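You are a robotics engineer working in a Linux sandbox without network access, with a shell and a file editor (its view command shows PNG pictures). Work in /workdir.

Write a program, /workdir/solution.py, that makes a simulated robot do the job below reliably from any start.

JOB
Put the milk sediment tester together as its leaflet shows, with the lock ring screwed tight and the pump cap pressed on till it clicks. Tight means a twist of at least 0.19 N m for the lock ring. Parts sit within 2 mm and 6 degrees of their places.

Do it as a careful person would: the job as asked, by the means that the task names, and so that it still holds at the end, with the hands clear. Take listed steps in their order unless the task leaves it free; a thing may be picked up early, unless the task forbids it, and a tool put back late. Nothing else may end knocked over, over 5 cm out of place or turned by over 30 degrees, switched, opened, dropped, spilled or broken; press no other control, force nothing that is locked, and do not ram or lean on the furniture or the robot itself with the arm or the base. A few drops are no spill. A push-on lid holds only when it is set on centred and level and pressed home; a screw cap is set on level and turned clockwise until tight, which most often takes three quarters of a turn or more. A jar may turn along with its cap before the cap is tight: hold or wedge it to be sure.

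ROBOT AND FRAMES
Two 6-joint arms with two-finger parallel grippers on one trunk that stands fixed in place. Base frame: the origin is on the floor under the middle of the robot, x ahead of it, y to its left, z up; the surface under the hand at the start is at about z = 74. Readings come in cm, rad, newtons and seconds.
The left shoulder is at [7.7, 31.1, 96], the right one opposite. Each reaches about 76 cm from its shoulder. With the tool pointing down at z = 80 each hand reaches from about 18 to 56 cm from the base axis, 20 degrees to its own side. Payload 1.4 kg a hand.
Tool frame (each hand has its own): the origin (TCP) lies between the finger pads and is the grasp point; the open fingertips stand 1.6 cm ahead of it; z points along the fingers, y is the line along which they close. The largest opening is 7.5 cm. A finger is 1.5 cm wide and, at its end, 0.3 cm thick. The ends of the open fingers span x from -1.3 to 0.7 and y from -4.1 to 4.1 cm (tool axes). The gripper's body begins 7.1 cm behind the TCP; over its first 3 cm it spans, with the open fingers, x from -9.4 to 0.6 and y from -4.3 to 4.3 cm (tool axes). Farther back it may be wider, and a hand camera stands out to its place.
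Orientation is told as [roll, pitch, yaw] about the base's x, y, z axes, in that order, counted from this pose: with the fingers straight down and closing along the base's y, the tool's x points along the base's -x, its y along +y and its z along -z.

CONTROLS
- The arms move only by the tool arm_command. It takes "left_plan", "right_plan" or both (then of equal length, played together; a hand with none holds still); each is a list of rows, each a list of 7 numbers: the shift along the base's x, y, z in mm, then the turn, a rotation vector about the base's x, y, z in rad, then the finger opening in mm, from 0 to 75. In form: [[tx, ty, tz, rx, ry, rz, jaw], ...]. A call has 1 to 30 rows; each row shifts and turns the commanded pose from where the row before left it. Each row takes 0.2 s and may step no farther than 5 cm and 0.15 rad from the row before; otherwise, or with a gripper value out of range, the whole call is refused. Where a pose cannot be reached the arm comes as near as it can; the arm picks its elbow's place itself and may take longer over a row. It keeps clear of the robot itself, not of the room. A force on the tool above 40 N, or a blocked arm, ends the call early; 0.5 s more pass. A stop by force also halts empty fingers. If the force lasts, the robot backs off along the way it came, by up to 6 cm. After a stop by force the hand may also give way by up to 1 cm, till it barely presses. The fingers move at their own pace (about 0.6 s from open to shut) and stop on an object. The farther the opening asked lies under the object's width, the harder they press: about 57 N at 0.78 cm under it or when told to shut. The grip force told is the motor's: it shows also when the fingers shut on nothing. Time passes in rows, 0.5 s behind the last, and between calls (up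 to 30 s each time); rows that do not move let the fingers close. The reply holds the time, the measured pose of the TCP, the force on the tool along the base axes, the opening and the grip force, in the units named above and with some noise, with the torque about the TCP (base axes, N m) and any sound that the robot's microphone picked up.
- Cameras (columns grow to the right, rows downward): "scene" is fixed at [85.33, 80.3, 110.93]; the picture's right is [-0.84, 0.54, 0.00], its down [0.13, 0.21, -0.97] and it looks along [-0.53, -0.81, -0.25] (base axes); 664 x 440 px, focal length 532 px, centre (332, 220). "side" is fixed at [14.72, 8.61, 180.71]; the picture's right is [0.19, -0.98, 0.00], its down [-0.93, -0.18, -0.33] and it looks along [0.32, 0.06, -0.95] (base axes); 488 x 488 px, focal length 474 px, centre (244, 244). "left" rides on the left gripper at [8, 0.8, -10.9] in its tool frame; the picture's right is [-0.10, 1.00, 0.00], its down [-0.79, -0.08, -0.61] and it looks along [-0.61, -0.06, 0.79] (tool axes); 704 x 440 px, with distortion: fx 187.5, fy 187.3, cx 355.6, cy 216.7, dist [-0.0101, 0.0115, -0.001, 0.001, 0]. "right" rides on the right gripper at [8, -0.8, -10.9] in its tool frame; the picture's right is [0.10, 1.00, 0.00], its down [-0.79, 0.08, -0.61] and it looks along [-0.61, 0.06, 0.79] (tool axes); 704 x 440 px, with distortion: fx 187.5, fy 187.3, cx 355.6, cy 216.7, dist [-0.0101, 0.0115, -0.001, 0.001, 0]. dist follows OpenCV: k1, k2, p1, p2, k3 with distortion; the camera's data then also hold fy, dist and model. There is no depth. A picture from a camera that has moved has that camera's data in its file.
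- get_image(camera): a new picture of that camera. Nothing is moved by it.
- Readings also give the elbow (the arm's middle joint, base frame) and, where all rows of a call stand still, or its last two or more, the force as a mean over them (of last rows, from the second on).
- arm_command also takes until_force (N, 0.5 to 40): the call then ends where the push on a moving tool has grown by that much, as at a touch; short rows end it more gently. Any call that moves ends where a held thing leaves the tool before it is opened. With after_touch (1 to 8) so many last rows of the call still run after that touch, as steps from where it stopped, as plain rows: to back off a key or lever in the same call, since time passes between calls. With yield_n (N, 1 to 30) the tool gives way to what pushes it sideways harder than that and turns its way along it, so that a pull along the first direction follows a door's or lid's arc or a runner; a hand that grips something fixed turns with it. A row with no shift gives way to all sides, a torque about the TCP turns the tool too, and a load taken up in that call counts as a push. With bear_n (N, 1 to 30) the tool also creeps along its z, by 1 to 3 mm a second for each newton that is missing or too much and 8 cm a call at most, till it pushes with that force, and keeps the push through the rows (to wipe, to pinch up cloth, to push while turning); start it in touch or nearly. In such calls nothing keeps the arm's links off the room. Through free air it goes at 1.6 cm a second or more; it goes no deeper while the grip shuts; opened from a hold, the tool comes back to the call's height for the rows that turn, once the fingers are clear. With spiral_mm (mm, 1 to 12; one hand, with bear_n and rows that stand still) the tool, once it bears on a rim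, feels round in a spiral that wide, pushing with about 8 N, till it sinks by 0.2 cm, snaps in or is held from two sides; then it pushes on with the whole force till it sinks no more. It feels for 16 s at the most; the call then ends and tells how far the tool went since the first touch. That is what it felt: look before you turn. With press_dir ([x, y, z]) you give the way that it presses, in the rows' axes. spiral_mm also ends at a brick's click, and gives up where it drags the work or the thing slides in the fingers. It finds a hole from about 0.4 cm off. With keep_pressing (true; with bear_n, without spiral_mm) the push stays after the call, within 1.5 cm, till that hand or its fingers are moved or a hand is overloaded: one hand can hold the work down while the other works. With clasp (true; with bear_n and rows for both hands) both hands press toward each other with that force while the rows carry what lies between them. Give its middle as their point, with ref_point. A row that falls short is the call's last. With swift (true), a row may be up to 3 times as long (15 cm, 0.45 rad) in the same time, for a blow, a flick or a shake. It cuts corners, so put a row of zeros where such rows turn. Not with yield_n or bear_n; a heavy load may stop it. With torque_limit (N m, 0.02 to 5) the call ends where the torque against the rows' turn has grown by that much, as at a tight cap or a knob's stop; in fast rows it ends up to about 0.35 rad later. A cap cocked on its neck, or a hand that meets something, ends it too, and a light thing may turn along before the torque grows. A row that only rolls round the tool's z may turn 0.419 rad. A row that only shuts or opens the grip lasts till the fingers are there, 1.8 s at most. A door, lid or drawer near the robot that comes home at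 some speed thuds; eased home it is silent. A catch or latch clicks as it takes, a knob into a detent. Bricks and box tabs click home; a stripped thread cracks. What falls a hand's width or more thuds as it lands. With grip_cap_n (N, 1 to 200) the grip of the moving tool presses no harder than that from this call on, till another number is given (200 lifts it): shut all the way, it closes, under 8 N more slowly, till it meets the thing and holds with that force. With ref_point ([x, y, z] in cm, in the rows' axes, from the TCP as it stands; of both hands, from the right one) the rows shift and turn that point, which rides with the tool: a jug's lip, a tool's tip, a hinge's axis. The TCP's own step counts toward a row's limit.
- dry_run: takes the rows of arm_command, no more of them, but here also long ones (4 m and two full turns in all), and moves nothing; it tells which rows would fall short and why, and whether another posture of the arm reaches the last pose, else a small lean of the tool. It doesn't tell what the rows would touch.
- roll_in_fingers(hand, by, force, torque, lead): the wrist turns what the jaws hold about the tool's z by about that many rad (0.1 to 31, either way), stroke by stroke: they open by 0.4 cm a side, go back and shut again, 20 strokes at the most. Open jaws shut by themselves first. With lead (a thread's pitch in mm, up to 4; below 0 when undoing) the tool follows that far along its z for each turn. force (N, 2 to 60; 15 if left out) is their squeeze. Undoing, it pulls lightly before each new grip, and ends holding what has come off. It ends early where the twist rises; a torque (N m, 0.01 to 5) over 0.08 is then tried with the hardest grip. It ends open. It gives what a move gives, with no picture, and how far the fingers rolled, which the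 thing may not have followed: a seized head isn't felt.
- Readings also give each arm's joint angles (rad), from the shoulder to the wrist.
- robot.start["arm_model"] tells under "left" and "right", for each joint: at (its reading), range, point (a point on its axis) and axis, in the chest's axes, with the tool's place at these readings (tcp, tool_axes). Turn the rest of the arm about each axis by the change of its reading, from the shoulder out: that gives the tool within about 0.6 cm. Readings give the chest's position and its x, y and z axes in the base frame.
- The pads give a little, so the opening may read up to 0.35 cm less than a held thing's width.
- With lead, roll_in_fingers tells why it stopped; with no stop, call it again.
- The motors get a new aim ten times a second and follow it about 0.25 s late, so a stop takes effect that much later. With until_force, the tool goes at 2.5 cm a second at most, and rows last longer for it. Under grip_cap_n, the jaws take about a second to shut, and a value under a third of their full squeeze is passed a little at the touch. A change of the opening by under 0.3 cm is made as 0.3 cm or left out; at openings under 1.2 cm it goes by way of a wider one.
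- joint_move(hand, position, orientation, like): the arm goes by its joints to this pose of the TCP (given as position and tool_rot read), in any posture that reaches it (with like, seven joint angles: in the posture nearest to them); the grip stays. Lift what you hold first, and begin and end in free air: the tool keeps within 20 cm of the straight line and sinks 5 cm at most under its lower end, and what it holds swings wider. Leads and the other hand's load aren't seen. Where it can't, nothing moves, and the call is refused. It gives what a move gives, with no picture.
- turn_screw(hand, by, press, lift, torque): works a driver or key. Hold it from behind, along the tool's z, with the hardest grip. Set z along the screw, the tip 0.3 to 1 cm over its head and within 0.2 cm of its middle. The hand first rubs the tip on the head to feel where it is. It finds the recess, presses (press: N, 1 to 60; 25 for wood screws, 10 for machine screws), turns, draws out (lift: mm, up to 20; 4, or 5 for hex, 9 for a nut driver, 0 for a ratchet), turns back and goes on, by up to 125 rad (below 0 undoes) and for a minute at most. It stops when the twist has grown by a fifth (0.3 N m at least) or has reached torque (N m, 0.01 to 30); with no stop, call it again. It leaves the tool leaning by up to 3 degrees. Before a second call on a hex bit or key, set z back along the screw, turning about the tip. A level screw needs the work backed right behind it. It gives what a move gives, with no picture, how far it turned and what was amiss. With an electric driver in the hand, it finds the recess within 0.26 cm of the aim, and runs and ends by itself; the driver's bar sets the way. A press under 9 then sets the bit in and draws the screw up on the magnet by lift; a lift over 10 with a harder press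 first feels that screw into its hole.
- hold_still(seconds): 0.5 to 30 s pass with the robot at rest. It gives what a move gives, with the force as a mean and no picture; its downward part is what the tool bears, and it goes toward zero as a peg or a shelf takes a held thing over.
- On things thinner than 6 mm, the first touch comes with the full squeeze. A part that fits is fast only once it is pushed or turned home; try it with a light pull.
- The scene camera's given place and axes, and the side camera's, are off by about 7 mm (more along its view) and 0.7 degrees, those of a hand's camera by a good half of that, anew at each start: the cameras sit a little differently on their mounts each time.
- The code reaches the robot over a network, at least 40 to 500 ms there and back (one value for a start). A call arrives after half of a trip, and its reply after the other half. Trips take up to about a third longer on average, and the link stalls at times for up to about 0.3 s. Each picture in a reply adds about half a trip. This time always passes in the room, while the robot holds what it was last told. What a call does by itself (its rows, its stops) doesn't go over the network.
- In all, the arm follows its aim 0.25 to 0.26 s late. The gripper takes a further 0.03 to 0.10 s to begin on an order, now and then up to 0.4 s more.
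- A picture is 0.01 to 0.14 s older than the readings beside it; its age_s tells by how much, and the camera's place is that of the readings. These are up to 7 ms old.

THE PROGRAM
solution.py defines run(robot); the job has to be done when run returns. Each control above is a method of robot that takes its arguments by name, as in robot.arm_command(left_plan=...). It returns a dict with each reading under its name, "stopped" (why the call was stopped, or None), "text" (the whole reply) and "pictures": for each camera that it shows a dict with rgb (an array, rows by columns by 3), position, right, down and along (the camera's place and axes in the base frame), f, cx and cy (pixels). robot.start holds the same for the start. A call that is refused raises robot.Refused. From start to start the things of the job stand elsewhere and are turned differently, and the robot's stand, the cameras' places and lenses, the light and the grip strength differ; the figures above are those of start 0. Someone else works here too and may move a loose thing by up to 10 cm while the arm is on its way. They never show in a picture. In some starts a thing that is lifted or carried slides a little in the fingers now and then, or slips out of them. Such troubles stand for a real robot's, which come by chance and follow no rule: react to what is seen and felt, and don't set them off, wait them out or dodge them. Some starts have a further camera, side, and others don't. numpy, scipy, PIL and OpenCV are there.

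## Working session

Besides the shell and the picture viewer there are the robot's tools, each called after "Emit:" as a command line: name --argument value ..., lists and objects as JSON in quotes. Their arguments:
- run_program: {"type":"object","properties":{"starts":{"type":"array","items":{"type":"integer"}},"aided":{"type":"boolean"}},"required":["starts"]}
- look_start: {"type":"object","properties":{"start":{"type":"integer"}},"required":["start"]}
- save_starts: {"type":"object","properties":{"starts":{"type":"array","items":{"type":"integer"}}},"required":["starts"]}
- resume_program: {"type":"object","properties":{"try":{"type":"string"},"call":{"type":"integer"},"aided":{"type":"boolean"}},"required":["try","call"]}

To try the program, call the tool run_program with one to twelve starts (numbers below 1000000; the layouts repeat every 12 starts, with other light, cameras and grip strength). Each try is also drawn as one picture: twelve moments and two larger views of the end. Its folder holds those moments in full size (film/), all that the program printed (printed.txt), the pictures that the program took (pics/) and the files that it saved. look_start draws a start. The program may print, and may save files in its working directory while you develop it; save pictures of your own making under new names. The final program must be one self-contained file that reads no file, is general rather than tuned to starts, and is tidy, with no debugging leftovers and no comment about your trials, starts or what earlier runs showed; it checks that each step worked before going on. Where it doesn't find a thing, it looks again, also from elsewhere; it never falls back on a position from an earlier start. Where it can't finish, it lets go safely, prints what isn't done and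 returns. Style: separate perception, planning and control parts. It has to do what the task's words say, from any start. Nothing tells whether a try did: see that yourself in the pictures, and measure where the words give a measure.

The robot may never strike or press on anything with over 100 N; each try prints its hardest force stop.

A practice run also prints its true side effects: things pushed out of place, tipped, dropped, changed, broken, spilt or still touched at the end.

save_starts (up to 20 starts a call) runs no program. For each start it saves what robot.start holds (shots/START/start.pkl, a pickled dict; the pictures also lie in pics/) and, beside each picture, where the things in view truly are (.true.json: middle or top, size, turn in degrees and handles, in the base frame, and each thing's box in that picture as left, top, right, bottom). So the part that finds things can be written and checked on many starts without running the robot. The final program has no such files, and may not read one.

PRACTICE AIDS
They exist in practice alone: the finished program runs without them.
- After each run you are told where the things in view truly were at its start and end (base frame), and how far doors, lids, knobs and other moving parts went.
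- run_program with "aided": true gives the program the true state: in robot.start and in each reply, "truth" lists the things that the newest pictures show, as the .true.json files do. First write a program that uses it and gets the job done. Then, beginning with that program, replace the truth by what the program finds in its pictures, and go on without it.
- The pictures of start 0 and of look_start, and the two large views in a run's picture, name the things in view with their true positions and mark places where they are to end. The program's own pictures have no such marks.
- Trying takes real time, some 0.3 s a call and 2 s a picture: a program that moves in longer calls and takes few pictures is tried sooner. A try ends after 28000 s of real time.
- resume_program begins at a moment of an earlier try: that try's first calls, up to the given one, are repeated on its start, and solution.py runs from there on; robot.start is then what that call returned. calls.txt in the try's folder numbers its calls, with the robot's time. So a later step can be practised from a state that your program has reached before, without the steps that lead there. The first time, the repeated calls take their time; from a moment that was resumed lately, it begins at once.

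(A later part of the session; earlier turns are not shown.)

```bash
cd /workdir; sed -n 940,1260p solution.py
```

```text
# ======================================================================================
# Perception: finding the foot and the parts
# ======================================================================================

class Colour:
    """A colour as logarithms of red/green, blue/green and brightness, each relative to the bench's."""

    def __init__(self, usual, spread):
        self.usual, self.spread = np.array(usual), np.array(spread)

    def likeness(self, view, X, shaded=False):
        rgb = (view.sample(view.project(X), method=cv2.INTER_LINEAR) + 1) / view.bench_colour
        found = np.log(np.stack([rgb[..., 0] / rgb[..., 1], rgb[..., 2] / rgb[..., 1], rgb.mean(-1)], -1))
        miss = (found - self.usual) / self.spread
        if shaded:
            miss = 0.6 * np.dstack([miss[..., 0], miss[..., 1], miss[..., 2].clip(min=0)])[0]
        return np.exp(-0.125 * (miss ** 2).sum(-1) ** 2)

    def votes(self, views, X, scene=(), shaded=False):
        """How alike the views that see each point find it, from 0 to 1. shaded: be lenient, as near a hand."""
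        seen = np.array([view.sees(X, scene) for view in views])
        votes = (np.array([self.likeness(view, X, shaded) for view in views]) * seen).sum(0) / (seen.sum(0) + 0.5)
        return np.where(seen.any(0), votes, 0.2 * shaded)


TEAL = Colour((-0.42, 0.14, -0.55), (0.2, 0.08, 0.5))
WHITE = Colour((0.17, 0.09, 0.45), (0.06, 0.05, 0.24))
GLASSY = Colour((0.15, 0.09, 0.3), (0.06, 0.05, 0.3))
CREAM = Colour((0.2, -0.02, 0.53), (0.06, 0.045, 0.18))
BLUE = Colour((-0.45, 0.92, -0.7), (0.45, 0.35, 0.7))
BRASS = Colour((0.32, -1.25, -0.6), (0.17, 0.55, 0.9))
RED = Colour((1.15, -0.1, -0.5), (0.3, 0.2, 0.6))
BARE = Colour((0, 0, 0), (0.06, 0.06, 0.35))
FLAT = np.eye(3)[:2]  # the level directions


def spread_axes(tilts, count):
    """Directions at these tilts from upright, count of them for each."""
    tilt, heading = combinations(deg(tilts), np.arange(count) * 2 * np.pi / count)
    return level(heading) * np.sin(tilt)[:, None] + np.outer(np.cos(tilt), UP)


class Part(Body):
    """A loose part of the tester; its pose is None while it is not known."""

    def __init__(self, name, shape, seat, grip, gates, colour, core, clarity, usual_axes=(UP,)):
        super().__init__(shape, None)
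        self.name, self.grip, self.gates, self.colour, self.usual_axes = name, grip, gates, colour, usual_axes
        self.seat = seat  # how high over the bench its foot is in the finished tester
        self.core = core  # (r, z) of the circle on which its colour shows best
        self.clarity = clarity  # the agreement that its edges usually reach
        self.probes = core[0] * level(np.arange(12) * np.pi / 6) + core[1] * UP
        if shape is BARREL:  # its glass shows best when it lies, its flange when it stands
            self.probes[1::2] = np.outer(np.linspace(3, 8.5, 6), UP)
        self.symmetric = shape in (SIEVE, SEAL, PAD)
        self.in_hand = None  # its pose in the tool's frame, while it is held
        self.doubt = 0.6  # how far off that may be
        self.last_seen = None  # where to begin a search for it
        # How far off the tester's axis it may seem; this grows with each centring, to allow for errors in measuring.
        self.tolerance = {BARREL: 0.22, LOCK: 0.22, CAP: 0.35}.get(shape, 0.17)
        self.to_fasten = shape in (LOCK, CAP)

    @property
    def middle(self):
        return self.pose.apply(UP * self.shape.height / 2)

    @property
    def room_under_fingers(self):
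        """How far the held part can sink into an opening before the fingertips come to its rim."""
        return self.in_hand.local(Gripper.REACH)[:, 2].min()

    def pinch(self, in_hand):
        """At this pose in the tool's frame: the point of its axis that is most between the fingers, and how far it is out of them."""
        X = in_hand.apply(np.outer(np.linspace(0, self.shape.height, 30), UP))
        beyond = (X @ Gripper.GRASP[:, :3].T - Gripper.GRASP[:, 3]).max(1).clip(min=0)
        return X[beyond < beyond.min() + 0.05].mean(0), beyond.min()

    def overhang(self, opening):
        """How far its axis is out of the fingers, by their opening: once it has slid out, they close on a chord."""
        return np.sqrt(self.grip.width / 2 * max(self.grip.width - 0.15 - opening, 0))

    def flipped(self):
        return self.pose.turned(rot(np.pi * self.pose.R[:, 0]), self.middle)

    def heart(self, axis):
        """The point, from its origin, round which its colour shows best when its axis points this way."""
        return axis * (self.shape.height / 2 if self.shape is BARREL and axis[2] < 0.7 else self.core[1])

    def posed(self, spot, axis):
        return Body(self.shape, Pose(spot - self.heart(axis), rot_between(UP, axis)))

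    def merits(self, views, bodies, scene, shaded=False):
        """How well the pictures bear out that the part is each of the bodies: about 1 if so, under 0.5 if not.

        Edges that the things around account for are no evidence.
        """
        near = [thing for thing in scene if min(thing.gap(body.pose.p) for body in bodies) < self.shape.height + 5]
        rivals = [[Outline(view, thing, scene) for thing in near] for view in views]
        merits = []
        for body in bodies:
            score, count = 0.0, 5.0
            for view, others in zip(views, rivals):
                outline = Outline(view, body, scene, 3.0)
                count += 0.25 * outline.weight.sum()
                for other in others:
                    outline.cede(other)
                support, weight = outline.support()
                score, count = score + support[0], count + 0.75 * weight
            screens = [*scene, Body(COLLAR, body.pose)] if self.shape is CAP else scene
            colour = self.colour.votes(views, body.pose.apply(self.probes), screens, shaded).mean()
            merits.append(score / count / self.clarity * (1 if self.shape is SIEVE else min(0.3 + 2.5 * colour, 1)))  # the sieve mirrors the room
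        return merits

    def merit(self, views, scene):
        return self.merits(views, [self], scene, shaded=True)[0]

    def matches(self, views, poses, shifts, scene, freedom, shaded=True, count=4, admit=bool):
        """Slide and fit the part from each of the poses; gives (merit, pose) for the most promising admitted outcomes."""
        peaks = []
        for pose in poses:
            score = agreement(views, Body(self.shape, pose), scene, shifts)[0]
            for _ in range(3):
                k = score.argmax()
                peaks.append((score[k], Body(self.shape, pose.shifted(shifts[k]))))
                score[norm(shifts - shifts[k], axis=1) < 0.55] = -1
        bodies = list(itertools.islice((body for _, body in sorted(peaks, key=first, reverse=True) if admit(body.pose)), count))
        for body in bodies:
            fit(views, [body], [body.believe(*freedom)], (3, 2, 1.5), scene)
        return list(zip(self.merits(views, bodies, scene, shaded), (body.pose for body in bodies))) if bodies else []


def parts_in_order():
    """The parts in the order in which the leaflet has them fitted."""
    return [
        Part("drain insert", INSERT, 5.8, Grip(4.48, 8, 0.55, 1.35, 30, 0.3), [Gate(FOOT, NECK_TOP, 1.05)], WHITE, (1.6, 1.8), 0.57),
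        Part("sieve disc", SIEVE, 7.7, Grip(3.46, 6, 0.28, 0.62, 25), [Gate(INSERT, 2.3, 0.28)], WHITE, (1, 0.6), 0.6),
        Part("seal ring", SEAL, 8.1, Grip(4.42, 5.5, 0.55, 0.4, 30), [Gate(SIEVE, 1.0, 0.48)], BLUE, (2.03, 0.7), 0.68),
        Part("filter pad", PAD, 8.7, Grip(3.33, 2.5, 0.17, 0.21, 15), [Gate(SEAL, 1.4, 0.1)], CREAM, (1, 0.25), 0.75),
        Part("tester barrel", BARREL, 9.1, Grip(3.7, 10, 0.9, 6, 45, 4.8), [Gate(SEAL, 1.4, 0.27, 0.1)], GLASSY, (1.8, 0.5), 0.46),
        Part("lock ring", LOCK, 6.05, Grip(5.7, 20, 0.9, 2.9, 57, 2.9),
             [Gate(BARREL, 10, 1.5, 0.2), Gate(BARREL, 10, 1.5, 0.08, 4), Gate(BARREL, 0.8, 1, 0.1), Gate(FOOT, NECK_TOP, 0.35)],
             BRASS, (2.5, 2.5), 0.68),
        Part("pump cap", CAP, 18.0, Grip(4.8, 15, 0.9, 0, 60, 6.0), [Gate(BARREL, 10, 0.95, 0.08)], RED, (1.5, 5.39), 0.62, spread_axes([90], 24)),
    ]


def lowest(body):
    """The height of a turned body's lowest point."""
    rims = np.array([(r, z) for r, *ends in body.shape.drums for z in ends])
    rise = body.pose.axis[2]
    heights = rims[:, 1] * rise - rims[:, 0] * np.sqrt(max(1 - rise ** 2, 0))
    if body.shape.ball:
        heights = np.append(heights, body.shape.ball[1] * rise - np.interp(rise ** 2, (0, 1), body.shape.ball[::2]))
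    return body.pose.p[2] + heights.min()


def surface_points(shape):
    round_it = level(np.arange(10) * np.pi / 5)
    rings = [r * round_it + UP * z for r, z0, z1 in shape.drums for z in np.linspace(z0, z1, 2 + int((z1 - z0) / 2))]
    if shape.ball:
        rings.append(UP * shape.ball[1] + np.array(shape.ball)[[0, 0, 2]] * spread_axes([20, 55, 90], 8))
    return np.vstack(rings)


def colour_spots(views, colour, radius, area, heights, count, admit=len):
    """The likeliest middles of a circle of this colour. area: (pose, half sizes) of a level rectangle."""
    step, (frame, half) = 0.3, area
    ticks = [np.arange(-h, h + step, step) for h in half]
    flat = frame.apply(np.array(combinations(*ticks, [0.0])).T) * (1, 1, 0)
    seen = np.array([view.sees(flat + UP * np.mean(heights)) for view in views])
    r = step * np.hypot(*np.meshgrid(*[np.arange(-18, 19)] * 2))
    circle, round_it = (np.exp(-0.5 * ((r - at) / 0.3) ** 2) for at in (radius, radius + 1.7))
    spots = []
    for z in heights:
        X = flat + UP * z
        votes = (np.array([colour.likeness(view, X) for view in views]) * seen).sum(0) / (seen.sum(0) + 1)
        merit = cv2.filter2D((votes ** 2).reshape(len(ticks[0]), -1), -1, circle / circle.sum() - 1.5 * round_it / round_it.sum())
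        peaks = np.flatnonzero((merit >= cv2.dilate(merit, np.ones((5, 5)))) & (merit > 0.003))
        spots += [(merit.flat[k], X[k]) for k in peaks]
    chosen = []
    for _, spot in sorted(spots, key=first, reverse=True):
        if len(chosen) < count and all(norm(spot - other) > 1.8 for other in chosen) and admit(spot):
            chosen.append(spot)
    return chosen


def best_views(views, point, scene, count):
    """The views that show the surroundings of a point largest and clearest."""
    X = point + lattice(1.5, 1.5)
    worth = np.array([view.sees(X, scene).mean() ** 2 / norm(view.pose.p - point) for view in views])
    return [views[k] for k in np.argsort(-worth)[:count] if worth[k] > 0]


def slide_to_best(views, bodies, shifts, scene=()):
    """Move each body by the shift at which the pictures agree most with it; gives the best bodies first."""
    scores = []
    for body in bodies:
        score = agreement(views, body, scene, shifts)[0]
        body.pose = body.pose.shifted(shifts[score.argmax()])
        scores.append(score.max())
    return [bodies[k] for k in np.argsort(scores)[::-1]]


def find_foot(views):
    """The tester's foot and its tray, or None."""
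    for spot in colour_spots(views, TEAL, 3.2, (Pose((52, 0, 0)), (26, 40)), [BENCH + 3.5], 4):
        near = best_views(views, spot, (), 8)
        turns = heading_of(spot) + deg(np.arange(-90, 90, 5))
        guesses = [Body(FOOT, Pose((*spot[:2], BENCH), axis_rot(2, turn))) for turn in turns]
        guesses = slide_to_best(near, guesses, lattice(2.1, 0.3, FLAT))[:3]
        for foot in guesses:
            fit(near, [foot], [foot.believe(1, (0.01, 0.01, 0.1))], (4, 3, 2))
        foot = max(guesses, key=lambda guess: agreement(near, guess)[0])
        if agreement(near, foot)[0] > 0.4:
            sides = [Body(TRAY, foot.pose @ Pose(R=axis_rot(2, turn)) @ TRAY_BESIDE_FOOT) for turn in (0, np.pi)]
            tray = slide_to_best(views, sides, lattice(2.1, 0.3, FLAT), [foot])[0]
            fit(views, [tray], [tray.believe(1, (0.01, 0.01, 0.1))], (3, 2), [foot])
            foot.pose = foot.pose @ Pose(R=axis_rot(2, np.pi * sides.index(tray)))
            return foot, tray
    return None


def find_leaflet(points, foot):
    """The board that leans behind the foot, from spots on its print, with the space behind it. Or None."""
    P = foot.pose.local(points)
    P = P[(P[:, 0] > 6) & (P[:, 0] < 45) & (np.abs(P[:, 1]) < 45) & (P[:, 2] > 1) & (P[:, 2] < 32)]
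    turns, leans = combinations(deg(np.arange(-30, 31, 1.5)), deg(np.arange(0, 50, 1.5)))
    axes = axis_rot(2, turns) @ axis_rot(1, leans)
    counts = np.array([np.convolve(np.histogram(P @ R[:, 0], 250, (0, 50))[0], np.ones(3), "same") for R in axes])
    k, depth = np.unravel_index(counts.argmax(), counts.shape)
    on = P @ axes[k]
    on = on[np.abs(on[:, 0] - 0.2 * (depth + 0.5)) < 0.5]
    if len(on) < 30:
        return None
    left, right = np.percentile(on[:, 1], (2, 98))
    depth = np.median(on[:, 0])
    board = Block((8, max(right - left + 6, 2 * LEAFLET_WIDTH - (right - left) - 6), 32), 0.1, 0)
    return Body(board, foot.pose @ Pose(R=axes[k]) @ Pose((depth + 4, (left + right) / 2, depth * np.tan(leans[k]) - 1)))


def find_clutter(views, foot):
    """Points beside the work place at which something stands on the bench."""
    ticks = np.arange(37, 64, 0.7)
    X = foot.pose.apply(np.array(combinations(np.arange(-22, 23, 0.7), np.r_[ticks, -ticks], [0.0])).T)
    seen = np.array([view.sees(X) for view in views])
    bare = seen & (np.array([BARE.likeness(view, X) for view in views]) > 0.5)
    return X[(bare.sum(0) < 2) & (seen.sum(0) > 1)]


def hover(body, scene):
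    """How far a body's lowest point is over the nearest flat top that lies under it: the bench's, the tray's or the foot's."""
    under = (body.pose.apply(surface_points(body.shape)) + body.pose.apply(UP * body.shape.height / 2)) / 2 * (1, 1, 0)
    tops = [z for thing in scene for z in FLAT_TOPS.get(thing.shape, ()) if thing.gap(under + UP * (BENCH + z - 0.2)).min() < 0.3]
    return min(lowest(body) - BENCH - np.array([0, *tops]), key=abs)


def plausibility(part, pose, scene):
    """1 for a pose in which the part can be at rest, less for one without support, 0 for one inside something."""
    body = Body(part.shape, pose)
    outline = part.shape.outline
    corners = [r * level(np.arange(10) * np.pi / 5) + z * UP for r, z in (*outline, *(outline + np.roll(outline, 1, 0)) / 2)]
    points = pose.apply(np.vstack([surface_points(part.shape), part.probes, *corners]))
    touched = [thing for thing in scene if thing.gap(points).min() < 0.4]
    tester = [thing for thing in touched if isinstance(thing, Part) and thing.pose.p[2] > BENCH + 5]
    if lowest(body) < BENCH - 0.5 or any(thing.gap(points).min() < -0.4 for thing in touched if thing not in tester):
        return 0
    if tester:
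        sunk = norm((pose.p - tester[0].pose.p)[:2]) < 1.5 and lowest(body) < BENCH + part.seat - 0.3
        return float(not sunk and all(thing.hides(pose.apply(part.probes), pose.p + 50 * UP).mean() <= 0.6 for thing in tester))
    tilt = angle_between(pose.axis, UP)
    steady = min(tilt, np.pi - tilt, abs(tilt - np.pi / 2)) < deg(8)
    support = 1 - np.clip(abs(hover(body, scene)) - 0.15, 0, 0.3) if steady or touched else 0.7
    return max(support, 0.9 * any(isinstance(thing, Part) or thing.shape is FOOT for thing in touched))


def find_part(part, views, area, scene, clutter, hints=(), heights=()):
    """Search the area for the part: at rest in its usual attitude, at rest in any, and then anyhow. Gives (merit, pose)."""

    def has_room(spot):
        return (norm((clutter - spot)[:, :2], axis=1) < 3).sum() < 5

    def plausible(pose):
        return all(has_room(pose.apply(UP * z)) for z in np.linspace(0, part.shape.height, 3)) and plausibility(part, pose, scene)

    def match(spot, axes, shifts):
        near = best_views(views, spot, scene, 6)
        bodies = [part.posed(spot, axis) for axis in axes if near]
        poses = [body.pose if shifts[:, 2].any() else body.pose.shifted(-hover(body, scene) * UP) for body in bodies]
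        found = part.matches(near, poses, shifts, scene, (0.5, 0.1), False, 3 + len(poses) // 20, plausible)
        evidence = sum(min(25 / norm(view.pose.p - spot), 1) ** 2 for view in near)  # few or far views are easily fooled
        return [(merit * min(0.55 + 0.3 * evidence, 1) * plausible(pose), pose) for merit, pose in found]

    tilts, density = (range(12, 91, 13), 30) if part.symmetric else (range(15, 181, 15), 24)
    anyhow = np.vstack([UP, *(spread_axes([tilt], max(1, round(density * np.sin(deg(tilt))))) for tilt in tilts)])
    usual = -lowest(part.posed(np.zeros(3), part.usual_axes[0]))
    spots = colour_spots(views, part.colour, part.core[0], area, BENCH + np.array([usual, 2.5, *heights]), 10,
                         lambda spot: has_room(spot) and all(thing.gap(spot) > 0.1 for thing in scene))
    trials = [*((hint, anyhow, lattice(3.4, 0.2, FLAT)) for hint in hints if part.symmetric),
              *((spot, spread_axes([92], 72), lattice(3.25, 0.25, FLAT)) for spot in (*spots[:3], *hints) if hints and part.shape is BARREL),
              *((spot, part.usual_axes, lattice(1.8, 0.15, FLAT)) for spot in spots),
              *((spot, anyhow, lattice(1.2, 0.2, FLAT)) for spot in spots[:2]),
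              *((spot, anyhow, lattice(1.05, 0.35)) for spot in (*hints, *spots[:2]))]
    best = 0, None
    for trial in trials:
        best = max([best, *match(*trial)], key=first)
        if best[0] > 0.85:
            return best
    if best[0] > 0.4:
        pose = best[1]
        best = max([best, *match(pose.p + part.heart(pose.axis), spread_axes([7, 14, 22], 8) @ pose.R.T, lattice(0.6, 0.15))], key=first)
    return best


# ======================================================================================
# Perception: keeping track of the work place
# ======================================================================================

class WorkPlace:
    """What is known of the bench, kept up to date from the hands' pictures."""
```

```bash
cd /workdir; sed -n 1260,1500p solution.py
```

```text
    """What is known of the bench, kept up to date from the hands' pictures."""

    def __init__(self):
        self.parts, self.stack = parts_in_order(), []
        self.foot = self.tray = self.leaflet = self.clutter = None
        self.borders = {1: 39.0, -1: 39.0}  # how far to the foot's left and right the bench is taken to be free

    @property
    def things(self):
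        return [self.foot, self.tray, *(part for part in self.parts if part.pose is not None)]

    @property
    def sieve_post(self):
        return self.tray.pose.apply(2.3 * UP)

    @property
    def next_part(self):
        """The part that is to be fitted or fastened next; None when the tester is complete."""
        return next((part for part in self.parts if part not in self.stack or part.to_fasten), None)

    def others(self, part):
        return [thing for thing in self.things if thing is not part]

    def thing(self, shape):
        return next(thing for thing in self.things if thing.shape is shape)

    def at_turn_of(self, part):
        """The work place as it will be when all that comes before this part has been fitted."""
        later = copy.copy(self)
        later.stack = [copy.copy(earlier) for earlier in self.parts[:self.parts.index(part)]]
        for earlier in later.stack:
            earlier.pose = self.seat_of(earlier)
        later.parts = later.stack + self.parts[len(later.stack):]
        return later

    def seat_of(self, part):
        return self.foot.pose.shifted(UP * part.seat)

    def middle_of(self, gate):
        """The point to aim at: the middle of the gate, moved within its play toward the tester's axis."""
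        middle = self.thing(gate.mate).pose.apply(UP * gate.height)
        inward = (self.foot.pose.p - middle) * (1, 1, 0)
        return middle + unit(inward) * min(0.6 * norm(inward), 0.6 * gate.play)

    def is_near_tester(self, point):
        return point is not None and norm((point - self.foot.pose.p)[:2]) < 8

    def is_on_tester(self, part):
        offset = part.middle - self.foot.pose.p
        return norm(offset[:2]) < 2.5 and offset[2] > 5.5

    def is_lodged(self, part):
        """Whether the pad has sunk into the seal, where the fingers can't take it."""
        offset = part.pose.p - self.seat_of(part).p
        return part.shape is PAD and norm(offset[:2]) < 0.8 and -0.3 < offset[2] < 0.65

    def is_caught(self, part):
        """Whether a part lies threaded on the drain tube, which is closed at both ends."""
        offset = self.foot.pose.local(part.middle) - DRAIN
        return norm(offset[:2]) < part.shape.outline[:, 0].min() - 0.2 and offset[2] < 2

    def calibrate(self, views):
        """Learn the arms' errors from what the views share, and find the foot and what stands round it."""
        errors = list({id(view.errors): view.errors for view in views}.values())
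        matches = [m for m in (Matches(a, b, 0.25) for a, b in itertools.combinations(views, 2)) if len(m) >= 12]
        for _ in range(8):
            solve_step([*views, *errors], [*matches, *views])
        found = find_foot(views)
        if found is None:
            return False
        for body in found:
            body.believe((5, 5, 0.02), (0.001, 0.001, 0.1), pose=Pose((*body.pose.p[:2], BENCH), axis_rot(2, heading_of(body.pose.R[:, 0]))))
        fit(views, found, [*views, *errors, *found], (3, 2, 2, 1.5), factors=[*matches, *views])
        for one in errors:
            one.keep()
        self.foot, self.tray = found
        self.leaflet = find_leaflet(np.vstack([m.points() for m in matches]), self.foot)
        self.clutter = find_clutter(views, self.foot)
        return True

    def register(self, views, free=(), reaches=(3, 2, 1.5), learn=False):
        """Refine the views by the foot and what stands on it, together with the free bodies."""
        errors = [view.errors for view in views if learn]
        fixed = [body for body in (self.foot, self.tray, *self.stack) if body not in free]
        fit(views, [*fixed, *free], [*views, *errors, *free], reaches, self.things, views)
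        for one in errors:
            one.keep()
        for view in views:
            view.errors.note_play(view)

    def locate(self, views, learn=False):
        """Register fresh views, which the arms' readings may have placed some millimetres off."""
        shifts = lattice(0.75, 0.15)
        for view in views:
            scores, counts = zip(*(Outline(view, body, self.things, 3.0).support(shifts) for body in (self.foot, self.tray, *self.stack)))
            view.pose = view.pose.shifted(-shifts[np.argmax(sum(scores) / (sum(counts) + 50) - 0.15 * (shifts ** 2).sum(1))])
        self.register(views, learn=learn)

    def search(self, part, views, sure=0.75):
        """Look for a part all over the work place. Gives the best match, which it takes if its merit is over sure."""
        scene = [thing for thing in (*self.others(part), self.leaflet) if thing is not None]
        hints = [] if part.last_seen is None else [part.last_seen]
        heights = [5.2, part.seat + part.core[1]] if hints else []
        if part.shape is SIEVE and all(norm(hint - self.sieve_post) > 1 for hint in hints):
            hints.append(self.sieve_post)
        area = self.foot.pose @ Pose((-2, 0, 0)), (20, 38 if part.last_seen is None else 56)
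        merit, pose = find_part(part, views, area, scene, self.clutter, hints, heights)
        part.pose = pose if merit > sure else None
        return merit, pose

    def lose(self, part):
        """Note that a part is not where it was thought to be, nor is anything that stood on it."""
        for lost in self.stack[self.stack.index(part):] if part in self.stack else [part]:
            lost.last_seen, lost.pose = lost.middle, None
        self.stack = [member for member in self.stack if member.pose is not None]

    def widen_for(self, part):
        """Where a part has rolled out to the side, allow the hand a little more room beyond it."""
        across = self.foot.pose.local(part.pose.apply(surface_points(part.shape)))[:, 1]
        side = 1 if across.mean() > 0 else -1
        extent = (side * across).max()
        self.borders[side] = max(self.borders[side], min(max(self.borders[side], extent) + 1.5, extent + 6))

    def expect_at_rest(self, part):
        """Take as the prior of a loose part that it lies flat on something, where it nearly does."""
        plumb = np.sign(part.pose.axis[2]) * UP
        flat = angle_between(part.pose.axis, plumb) < deg(9)
        pose = part.pose.turned(rot_between(part.pose.axis, plumb), part.middle) if flat else part.pose
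        drop = hover(Body(part.shape, pose), self.things)
        drop = drop if abs(drop) < 0.7 else 0
        return part.believe((0.5, 0.5, 0.03 if drop and flat else 0.1), 0.004 if flat else 0.04, pose=pose.shifted(-drop * UP))

    def in_sight(self, part, views, points):
        """The share of these points of a part that the best of the views shows."""
        return max(view.sees(part.pose.apply(points), self.others(part)).mean() for view in views)

    def track(self, part, views, reach=0.6, learn=False):
        """Follow up a loose part near where it was; tells whether it is there, for all that the views show."""
        before, scene = part.pose, self.others(part)
        self.locate(views)
        if self.in_sight(part, views, surface_points(part.shape)) < 0.35:
            return True
        shifts = (lattice(reach, 0.15, FLAT) + lattice(0.3, 0.15, [UP])[:, None]).reshape(-1, 3)
        rolled = deg([0, 4, -4, 8, -8, 12, -12]) if abs(before.axis[2]) < 0.3 and reach > 0.5 else [0]
        found = part.matches(views, [before.turned(axis_rot(2, turn), part.middle) for turn in rolled], shifts, scene, (0.3, 0.01))
        part.pose = max(found, key=lambda match: match[0] - 0.1 * norm(match[1].p - before.p))[1]
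        if part.symmetric and part.pose.axis[2] < -0.3:
            part.pose = part.flipped()
        elif part.shape in (INSERT, LOCK) and reach > 1:  # from afar, their two ends look much alike
            merit, pose = max(part.matches(views, [part.flipped()], lattice(0.3, 0.15), scene, (0.3, 0.01)), key=first)
            if merit > part.merit(views, scene) + 0.05:
                part.pose = pose
        self.register(views, [self.expect_at_rest(part)], learn=learn)
        if part.merit(views, scene) > 0.42:
            return True
        part.pose = before
        return False

    def track_held(self, part, views):
        """Measure a held part and the top of the stack; tells whether it is there. The first view is the holding hand's."""
        scene = self.others(part)
        part.pose = views[0].tool @ part.in_hand
        self.locate(views)
        tool, pinch, overhang = views[0].tool, part.pinch(part.in_hand)[0], part.overhang(2 * views[0].gripper.half)
        expected, pivot = tool @ part.in_hand.shifted(pinch * (0, -1, 0)), tool.apply(pinch)
        swung = [expected.turned(rot(angle * tool.R[:, 1]), pivot) for angle in deg([0, 4, -4, 9, -9, 17, -17, 28, -28])]
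        freedom = (0.12, 0.03 + 0.01 * part.grip.low, 0.12), (0.015, 0.05, 0.015), tool.R

        def is_held(pose):
            return -0.33 < part.pinch(tool.inverse @ pose)[1] - overhang < min(0.4, 0.2 + 0.25 * part.shape.height)

        def worth(match):
            slide, swing = norm(match[1].apply(expected.local(pivot)) - pivot), angle_between(match[1].axis, expected.axis)
            return match[0] - 0.4 * slide / (1 + slide) - 0.3 * swing if is_held(match[1]) else -1

        found = [(0, expected), *part.matches(views, swung[:5], lattice(part.doubt, 0.15, tool.R.T[::2]), scene, freedom)]
        part.pose = max(found, key=worth)[1]
        if part.merit(views[:1], scene) < 0.6 or not is_held(part.pose):
            found += part.matches(views, swung, lattice(1.5 + overhang, 0.15, tool.R.T[::2]), scene, freedom, admit=is_held)
            part.pose = max(found, key=worth)[1]
        self.register(views, [part.believe(*freedom), *self.stack[-4:]], (2, 1.5))
        if part.merit(views, scene) < 0.28 or not is_held(part.pose):
            return False
        part.in_hand, part.doubt = views[0].tool.inverse @ part.pose, 0.15 if len(views) > 1 else 0.6
        return True

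    def add_to_stack(self, part):
        """Take it that a part sits level on the stack, about where it was measured."""
        offset = (part.pose.p - self.seat_of(part).p) * (1, 1, part.shape in (LOCK, CAP))
        part.pose = self.seat_of(part).shifted(offset)
        self.stack.append(part.believe((0.03, 0.03, 0.01), 0.008 if part.shape is BARREL else 0.002))

    def inspect(self, part, views):
        """Measure a part that was let go on the stack; gives the merit of the best match."""
        scene, part.pose = self.others(part), None
        self.locate(views)
        seat = self.seat_of(part)
        poses = [Pose(seat.p + 0.5 * UP, rot_between(UP, axis)) for axis in (UP, *spread_axes([12], 6))]
        shifts = (lattice(0.3, 0.15, FLAT) + lattice(0.6, 0.15, [UP])[:, None]).reshape(-1, 3)
        anyhow = max(part.matches(views, poses, shifts, scene, (0.15, 0.05)), key=first)
        seated = part.matches(views, [seat], np.zeros((1, 3)), scene, ((0.08, 0.08, 0.02), 0.01), count=1)[0]
        merit, part.pose = seated if seated[0] > anyhow[0] - 0.08 else anyhow
        self.register(views, [part.believe(0.08, 0.015), *self.stack[-4:]], (2, 1.5))
        return merit if part.pose.p[2] > seat.p[2] - 0.3 else 0

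    def check_stack(self, views):
        """Make sure, as far as the views show it, that the part that was fitted last is still in its place."""
        for top in self.stack[-1:]:
            if agreement(views, top, self.things)[1] > 20 and top.merit(views, self.others(top)) < 0.3:
                self.lose(top)
                raise Failure(f"the {top.name} is no longer in its place")

    def missing(self, view):
        """The loose parts whose places are in plain sight and don't show their colour."""

        def is_missing(part):
            probes = part.pose.apply(part.probes) + lattice(0.6, 0.6, FLAT)[:, None]
            return (self.in_sight(part, [view], surface_points(part.shape)) > 0.9
                    and max(part.colour.likeness(view, X, shaded=True).mean() for X in probes) < 0.15)

        return [part for part in self.parts if part.pose is not None and part not in self.stack and part.shape is not SIEVE and is_missing(part)]

    def fault_of(self, part):
        """What is wrong with the way a part sits on the stack, if anything."""
        offset = part.pose.p - self.seat_of(part).p
        if offset[2] > {LOCK: 0.85, CAP: 0.4}.get(part.shape, 0.15) or angle_between(part.pose.axis, UP) > deg(4.5):
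            return "it does not sit properly"
        if norm(offset[:2]) > part.tolerance:
            part.tolerance += 0.02
            return "it is off centre"
        return None


# ======================================================================================
# Planning: clearances, routes, grasps and viewpoints
# ======================================================================================

def box_body(frame, low, high):
    low, high = np.array(low, float), np.array(high, float)
    return Body(Block(high - low, 0.1, 0), frame @ Pose((*(low + high)[:2] / 2, low[2])))
```

```bash
cd /workdir; cat src/h_job.py
```

```text
# ======================================================================================
# Control: the job
# ======================================================================================

class Assembler:
    # Poses from which the left hand takes in the bench: x, y, z, heading, tilt, lean. The right one mirrors them.
    SURVEY = [(31, 29, 96, 15, 10, 0), (37, 27, 92, -20, 28, -15), (36, 15, 92, 25, 15, 10),
              (33, 6, 94, -10, 16, 0), (37, 9, 93, -55, 30, 15), (30, 18, 99, -20, 35, -10)]
    PARKED = (29, 33, 99, 0, 12, 0)
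    # Points, in the foot's frame, round which to look for a part that is lost.
    REGIONS = [(-8, 0, 1), (-3, -20, 1), (-3, 20, 1), (8, -10, 1), (8, 10, 1), (-14, -14, 1), (-14, 14, 1),
               (4, -33, 1), (4, 31, 1), (-12, -40, 1), (-12, 34, 1)]
    PATIENCE = 20  # steps for one part
    TWIST = 0.45  # N m beyond the joints' friction: well over the 0.19 that is asked for

    def __init__(self, robot):
        self.link, self.place = Link(robot), WorkPlace()
        self.hands = left, right = [Hand(self.link, name) for name in HANDS]
        left.other, right.other = right, left
        self.views = []  # taken since anything was last moved
        self.futile_searches = 0
        self.random = np.random.default_rng(0)  # varies the viewpoints of repeated searches

    # ---- moving about

    def space(self, hand, other_joints=None):
        """The room for a hand; it stays over the height of any part whose place is unknown."""
        unknown = [max(part.shape.height, 2 * part.shape.radius) for part in self.place.parts if part.pose is None]
        other = ArmBulk(hand.other, hand.other.joints if other_joints is None else other_joints)
        return Space(hand, [*obstacles(self.place, hand.load), other], hand.opening, hand.load, BENCH + max([0, *unknown]))

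    def travel(self, hand, goal):
        if isinstance(goal, Pose):
            goal = hand.errors.readings_for(goal)
        if np.abs(goal - hand.joints).max() < 0.03:
            return
        for joints in plan_route(self.space(hand), hand.joints, goal):
            hand.move([joints])
            if norm(hand.pose.p - hand.errors.tool(joints).p) > 1.0:
                hand.move([joints])
            if norm(hand.pose.p - hand.errors.tool(joints).p) > 2.0:
                raise Failure(f"the {hand.name} arm did not get where it was sent")

    def take_station(self, hand, station):
        x, y, z, heading, tilt, lean = station
        self.travel(hand, Pose((x, hand.side * y, z), tool_axes(deg(hand.side * heading), deg(tilt), deg(hand.side * lean))))

    def park(self, hand):
        self.take_station(hand, self.PARKED)

    def look(self, hand):
        self.link.rest()
        return hand.view()

    # ---- finding things

    def survey(self):
        for hand in self.hands:
            hand.calibrate_camera()
            self.park(hand)
        for shift in ((0, 0, 0), (3, -4, 3)):
            for hand in self.hands:
                for station in self.SURVEY:
                    self.take_station(hand, np.add(station, (*shift, 0, 0, 0)))
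                    self.views.append(self.look(hand))
                self.park(hand)
            if self.place.calibrate(self.views):
                break
        else:
            raise Failure("the tester's foot was not found")
        for part in sorted(self.place.parts, key=lambda part: -part.clarity):
            if part.shape is SIEVE:  # it has no colour of its own, and needs a closer look
                part.last_seen = self.place.sieve_post
            else:
                self.place.search(part, self.views)

    def lose(self, *parts):
        for part in parts:
            self.place.lose(part)
        self.views = []

    def look_at(self, point, elevations):
        """Take in the surroundings of a point with each hand that can."""
        for hand in self.hands:
            self.park(hand.other)
            hand.set_jaw(hand.SLIM)
            try:
                probe = hand.view(hand.first_shot[0])
                joints = plan_viewpoint(self.space(hand), probe, point + lattice(2, 2), self.place.things, [18, 22, 26, 32, 40], elevations)
            except Failure:
                continue
            self.travel(hand, joints)
            self.views.append(self.look(hand))
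            self.place.locate(self.views[-1:], learn=True)
            for part in self.place.missing(self.views[-1]):
                self.place.lose(part)

    def seek(self, part):
        """Find a part: look where it is suspected, else all over the work place."""
        place, visited, suspect = self.place, [], part.last_seen
        if part is place.next_part and place.is_near_tester(suspect):
            self.views = []
            self.look_at(place.seat_of(part).p + UP, [40, 55, 30])
            if len(self.views) > 1 and self.take_stock(part, self.views) is None or part.pose is not None:
                return
        regions = list(place.foot.pose.apply(np.add(self.REGIONS, self.random.uniform(-2, 2, 3) * (1, 1, 0))))
        while part.pose is None:
            if suspect is None or any(norm(suspect - point) < 4 for point in visited):
                if not regions:
                    self.futile_searches += 1
                    raise (Failure if self.futile_searches < 2 else DeadEnd)(f"the {part.name} was not found")
                suspect = regions.pop(0)
            visited.append(suspect)
            self.look_at(suspect, [68, 55, 42, 30])
            merit, pose = place.search(part, self.views[-14:], max(0.73 - 0.03 * len(visited), 0.62))
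            suspect = pose.p + part.heart(pose.axis) if merit > 0.45 and len(visited) < 12 else None
            if merit < 0.9 and suspect is not None and all(norm(suspect - point) >= 4 for point in visited):
                part.pose = None  # a fair match that was seen only from afar needs a closer look

    # ---- picking and setting down

    def take_hold(self, part, transfer, force):
        hand, planned = transfer.hand, part.pose
        self.park(hand.other)
        grasp = planned @ transfer.hold
        hand.tried.append(grasp)
        hand.set_jaw(transfer.opening)
        self.travel(hand, grasp.shifted(6 * way_out(grasp)))
        for distance, reach in ((2.5, 1.5), (0.0, 0.6), (0.0, 0.3), (0.0, 0.3), (0.0, 0.3)):
            view = self.look(hand)
            gone = [] if self.place.track(part, [view], reach, learn=reach > 0.5) else [part]
            gone += [other for other in self.place.missing(view) if distance and other is not part]
            if gone:
                self.lose(*gone)
                self.back_off(hand, 6)
                raise Failure(f"the {gone[0].name} is no longer where it was seen")
            if norm(part.pose.p - planned.p) > 1.2 or angle_between(part.pose.axis, planned.axis) > deg(10):
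                self.back_off(hand, 6)
                raise Failure("it lies otherwise than it seemed")
            grasp = part.pose @ transfer.hold
            miss = grasp.shifted(distance * way_out(grasp)).minus(view.tool)
            tolerance = np.array([0.12, 0.12, np.clip(0.08 * part.shape.height, 0.05, 0.15)]) + 0.1 * distance
            if (np.abs(miss[:3]) < tolerance + 0.04).all():
                break
            hand.settle(hand.pose.stepped(miss), tolerance)
        self.views, hand.load = [], part
        part.in_hand, part.doubt = hand.pose.inverse @ part.pose, 0.6
        hand.shut(force)
        if not hand.holds(part) or hand.holds_by_tips(part):
            self.drop_hold(hand)
            part.grip.low = max(part.grip.low - 0.08, min(part.grip.low, 0.05))  # the next hold reaches farther down its side
            raise Failure("the fingers missed it")

    def pick(self, part, transfer):
        self.take_hold(part, transfer, part.grip.force)
        transfer.hand.glide(transfer.hand.pose.shifted(3 * UP))
        self.measure_held(transfer.hand, [transfer.hand])

    def measure_held(self, hand, lookers):
        views = [looker.view() for looker in lookers]
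        if not self.place.track_held(hand.load, views):
            raise Failure("it is not in the fingers as it should be")
        if hand.holds_by_tips(hand.load):
            raise Failure("it has slid out to the fingertips")
        return views[0].tool

    def back_off(self, hand, distance):
        hand.shift(UP)  # takes up the joints' friction, which would keep the hand down while it begins to move sideways
        hand.glide(hand.pose.shifted(distance * way_out(hand.pose)), 1.5)

    def let_go(self, hand, distance=4, opening=1.3):
        part, hand.load = hand.load, None
        part.pose = hand.pose @ part.in_hand
        hand.set_jaw(max(hand.opening, part.grip.width) + opening)
        self.back_off(hand, distance)

    def drop_hold(self, hand):
        """Open a hand that has lost or missed its part."""
        part = hand.load
        self.let_go(hand)
        self.lose(part)
        part.last_seen[2] = BENCH + 1.5

    def setting(self, hand, goals, rise):
        space = Space(hand, obstacles(self.place, hand.load), hand.load.grip.width + 1.3)
        hand.tried.append(plan_setting(space, hand, hand.load, goals, rise))
        return hand.tried[-1]

    def set_down(self, hand, goals):
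        """Lay the held part on the bench."""
        part = hand.load
        self.park(hand.other)
        end = self.setting(hand, goals, 3)
        self.travel(hand, end.shifted(3 * UP))
        for height in (0.6, -0.1):
            view = hand.view()
            self.place.track_held(part, [view])
            room = min(lowest(Body(part.shape, end @ part.in_hand)) - BENCH, Space(hand, [], hand.opening).over_floor(end) + 0.1)
            hand.glide(hand.pose.stepped(end.shifted(UP * (height - room)).minus(view.tool)))
        self.let_go(hand)

    # ---- fitting

    def bring_over(self, hand):
        """Carry the held part over its seat and have the other hand watch from the side. Gives the tool's axes."""
        part, watcher = hand.load, hand.other
        rise = entry_rise(self.place, part)
        end = self.setting(hand, [self.place.seat_of(part)], rise)
        self.travel(hand, end.shifted(rise * UP))
        part.pose = hand.pose @ part.in_hand
        watcher.set_jaw(watcher.SLIM)
        sweep = [hand.errors.readings_for(end.shifted(shift)) for shift in access(end, rise)]
        targets = self.place.foot.pose.apply([2.3 * level(k) + UP * z for k in range(6) for z in (part.seat, part.seat + rise - 2)])
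        loose = [thing for thing in self.place.parts if thing is not part and thing not in self.place.stack and thing.pose is not None]
        joints = plan_viewpoint(self.space(watcher, sweep), watcher.view(watcher.first_shot[0]), targets, loose,
                                [18, 21, 24, 28], [24, 14, 35], heading_of(end.R[:, 1]) - np.pi / 2)
        self.travel(watcher, joints)
        views = [self.look(watcher), hand.view()]
        self.place.locate(views, learn=True)
        self.place.check_stack(views)
        return end.R

    def offset_from(self, hand, gate):
        """Measure, with both cameras, how the held part stands to a gate. Gives the tool's pose and the offset."""
        tool = self.measure_held(hand, [hand, hand.other])
        return tool, hand.load.pose.apply(UP * gate.own) - self.place.middle_of(gate)

    def line_up(self, hand, gate, axes):
        """Bring the held part upright and nearly in line over a gate. Gives the tool's axes for that, and the offset."""
        part = hand.load
        tilt = deg(1.8 if part.shape.height > 3 else 3)
        for _ in range(6):
            tool, offset = self.offset_from(hand, gate)
            if angle_between(axes @ part.in_hand.axis, UP) > tilt / 2:
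                axes = rot_between(axes @ part.in_hand.axis, UP) @ axes
            if norm(offset[:2]) < 0.3 and offset[2] > 0.3 and angle_between(part.pose.axis, UP) < tilt:
                return axes, offset
            over = self.place.middle_of(gate) + UP * max(offset[2], 1.0)
            goal = Pose(over - axes @ part.in_hand.apply(UP * gate.own), axes)
            hand.settle(hand.pose.stepped(goal.minus(tool)), (0.15, 0.15, 0.3))
        raise Failure("it can't be lined up")

    def pass_gate(self, hand, gate, axes):
        """Lower the held part through a gate, and try again until it is through."""
        part = hand.load
        for attempt in range(8):
            axes, offset = self.line_up(hand, gate, axes)
            # Fingertips that open inside the seal would throw it off; on the insert's rim they do no harm.
            full = min(gate.depth, part.room_under_fingers - {PAD: 0.13, SIEVE: 0}.get(part.shape, -np.inf))
            for depth in (min(-0.45, full - 0.25), full):
                if offset[2] > 0.15 - depth:
                    point = part.in_hand.apply(UP * gate.own)
                    hand.sink(point, hand.pose.apply(point) - offset, depth, gate.play)
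                    offset = self.offset_from(hand, gate)[1]
            centred = norm(offset[:2]) < 0.08 + 0.01 * attempt
            if offset[2] < -max(0.5 * full, 0.12) or centred and offset[2] < 0.15 - full:
                return axes, offset
            hand.lift(max(0.35 - offset[2] + part.shape.radius * norm(part.pose.axis[:2]), 0.2))
        raise Failure("it does not go in")

    def centre(self, hand, gate, axes, offset):
        """Use the play of a part that is through its gate to bring it to the middle."""
        home = UP * min(offset[2], -gate.depth)
        for _ in range(3):
            if norm(offset[:2]) > 0.08 and offset[2] < -0.1:
                hand.settle(hand.pose.shifted(home - offset), (0.04, 0.04, 0.15))
                offset = self.offset_from(hand, gate)[1]
        if offset[2] > -0.1:  # it has ridden up on the rim
            self.pass_gate(hand, gate, axes)

    def take_stock(self, part, views):
        """See how a part has come to sit on the stack, and count it in if all is well. Else gives the fault."""
        merit = self.place.inspect(part, views)
        if merit < 0.55:
            self.place.lose(part)
        if part.shape in (SIEVE, SEAL, PAD):  # the light part under it may have been knocked away
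            self.place.check_stack(views)
        fault = "it is not on the tester" if part.pose is None else self.place.fault_of(part)
        if fault is None:
            self.place.add_to_stack(part)
        return fault

    def fit_in(self, hand):
        part, axes = hand.load, self.bring_over(hand)
        for gate in part.gates:
            axes, offset = self.pass_gate(hand, gate, axes)
        if part.shape in (SEAL, BARREL):  # the lock ring has to pass over them
            self.centre(hand, gate, axes, offset)
        self.let_go(hand, opening=0.35 if part.shape is PAD else 1.3)  # opened wider, the fingertips would drag the seal
        view = self.look(hand)
        fault = self.take_stock(part, [view, hand.other.view()])
        self.lose(*(other for other in self.place.missing(view) if other is not part))
        if fault:
            raise Failure(fault)

    def tamp(self, pad):
        """With the shut fingertips, press a lodged pad down lightly on its high side and draw it to the middle."""
        offset, slope = (pad.pose.p - self.place.foot.pose.p) * (1, 1, 0), pad.pose.axis * (1, 1, 0)
        spot = self.place.seat_of(pad).p + offset + UP * pad.shape.height - slope * min(8, 0.7 / (norm(slope) + 1e-6))
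        hand, tool = plan_touch(self.place, pad, spot, self.hands)
        self.park(hand.other)
        hand.shut(5)
        self.travel(hand, tool.shifted(2.5 * UP))
        self.place.locate([self.look(hand)])
        hand.sink(Gripper.TIP, spot, 0.3, 0.1)
        easy, goal = hand.strain, hand.pose.shifted(-offset)
        hand.shift(-0.3 * UP)
        hand.settle(goal, (0.06, 0.06, 0.5))
        hand.shift(easy - hand.strain + 0.3 * UP)
        hand.shift(0.6 * UP)
        hand.glide(hand.pose.shifted(4 * UP))
        if norm(slope) > 0.05:  # in coming down flat it tends to slide against the seal
            pad.tolerance = 0.1
        self.lose(pad)

    # ---- fastening

    def wind_up(self, hand, arc, axis_point, twist):
        """Follow an arc in small steps until the twist, measured at rest, is reached; tells whether it was."""
        for leg in zip(arc, arc[1:]):
            if hand.command(hand.steps(np.array(leg), 1.5) + [STILL] * 3):
                break
            if hand.twist(axis_point) > twist:
                return True
        return False

    def screw(self, ring):
        """Turn the ring clockwise, stroke by stroke, until it is down and tight."""
        hand, stroke = plan_strokes(self.place, ring, self.hands)
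        self.park(hand.other)
        hand.set_jaw(7.5)
        start = stroke[0].shifted(UP * (ring.pose.p[2] - BENCH))
        self.travel(hand, start.shifted(6 * way_out(start)))
        snug = False
        for count in range(round(500 / len(stroke.p))):
            view, friction = self.look(hand), min(abs(hand.twist(ring.pose.p)), 0.25)
            self.place.locate([view])
            self.place.register([view], [ring.believe((0.03, 0.03, 0.2), 0.01)], learn=count == 0)
            height = ring.pose.p[2] - self.place.foot.pose.p[2]
            hand.settle(hand.pose.stepped(stroke[0].shifted(UP * height).minus(view.tool)), (0.12, 0.12, 0.2))
            arc = hand.errors.readings_for(stroke.shifted(UP * (height - 0.1)))
            hand.shut(30)
            if not hand.holds(ring):
                break
            if not snug and height > ring.seat + 0.04:
                snug = bool(hand.command(hand.steps(arc, 1.5), torque_limit=self.TWIST))
            else:
                snug, ring.to_fasten = False, not self.wind_up(hand, arc, ring.pose.p, self.TWIST + friction)
            hand.set_jaw(7.5)
            if not ring.to_fasten:
                break
            hand.move(arc[norm(arc - hand.joints, axis=1).argmin()::-1], 2.0)
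        hand.set_jaw(7.5)
        self.back_off(hand, 6)
        if ring.to_fasten or height > ring.seat + 0.3:
            ring.to_fasten = True
            self.lose(ring)
            raise Failure("it is not down and tight")

    def press(self, cap):
        """Take the cap by its collar and push it straight down until it clicks, by setting the command beyond it."""
        transfer = plan_press(self.place, cap, self.hands)
        self.take_hold(cap, transfer, 40)
        hand, heard, force = transfer.hand, len(self.link.sounds), 0
        joints = hand.joints
        give = -0.01 * hand.arm.jacobian(joints + hand.errors.values[:6], cap.pose.p)[2] / hand.arm.STIFFNESS
        for push in range(7, 29, 3):
            stopped = hand.command(hand.steps(joints + np.outer([force, push], give), 0.8) + [STILL] * 3)
            force = 0 if stopped else push
            if stopped or len(self.link.sounds) > heard:
                break
        if force:
            hand.command(hand.steps(joints + np.outer([force, 0], give), 1.5) + [STILL] * 2)
        self.let_go(hand, 7)
        cap.to_fasten = not any("snap" in sound or "click" in sound for sound in self.link.sounds[heard:])
        if cap.to_fasten:
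            self.lose(cap)
            raise Failure("it did not click")

    # ---- the sequence

    def put_away(self, hand):
        """Lift the held part clear and lay it on the bench: squarely if that can be done, else as it is held."""
        part, place = hand.load, self.place
        part.pose = hand.pose @ part.in_hand
        offset = part.pose.p - place.seat_of(part).p
        at_tester = norm(offset[:2]) < 3
        hand.glide(hand.pose.shifted(UP * max(3, at_tester * (entry_rise(place, part) - offset[2]))))
        goals = list(stages(place, part, [hand]))
        try:
            self.set_down(hand, goals)
        except Failure:
            if hand.load is None or not hand.holds(part):
                raise
            self.set_down(hand, [on_bench(part.shape, goal.p, part.pose.axis) for goal in goals])
        if at_tester and place.stack:
            self.lose(place.stack[-1])

    def free_hands(self):
        """Lay down what a hand still holds, and note what one has lost."""
        for hand in self.hands:
            part = hand.load
            if part is not None and hand.holds(part):
                self.put_away(hand)
            elif part is not None:
                self.drop_hold(hand)

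    def advance(self):
        """Take the next step, from whatever state the work is in."""
        self.free_hands()
        lost, part = [part for part in self.place.parts if part.pose is None], self.place.next_part
        if lost:
            self.seek(lost[0])
        elif part in self.place.stack:
            (self.screw if part.shape is LOCK else self.press)(part)
        elif self.place.is_lodged(part):
            self.tamp(part)
        elif self.place.is_caught(part):
            raise DeadEnd(f"the {part.name} lies threaded on the drain tube, and can't be taken off it without force")
        else:
            part, transfer = plan_transfer(self.place, self.hands)
            if not np.isfinite(transfer.cost):
                self.place.widen_for(part)
                self.lose(part)
                raise Failure("there is no way to take hold of it")
            self.pick(part, transfer)
            if transfer.stage is None:
                self.fit_in(transfer.hand)
            else:
                self.set_down(transfer.hand, [transfer.stage])

    def assemble(self):
        attempts = collections.Counter()
        while (part := self.place.next_part) is not None and attempts[part] < self.PATIENCE:
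            attempts[part] += 1
            try:
                self.advance()
            except DeadEnd:
                raise
            except Exception as failure:  # whatever went wrong, the next step goes by what is seen and felt then
                print(f"{part.name}: {failure}")
            if part is not self.place.next_part:
                for hand in self.hands:
                    hand.tried.clear()

    def withdraw(self):
        for action in (self.free_hands, *(functools.partial(self.park, hand) for hand in self.hands * 2)):
            try:
                action()
            except Exception as failure:
                print(f"while withdrawing: {failure}")

    def run(self):
        try:
            self.survey()
            self.assemble()
        except Exception as failure:
            print(failure)
        self.withdraw()
        undone = [part.name for part in self.place.parts if part not in self.place.stack or part.to_fasten]
        print("Not done: " + ", ".join(undone) if undone else "The tester is assembled.")


def run(robot):
    Assembler(robot).run()
```

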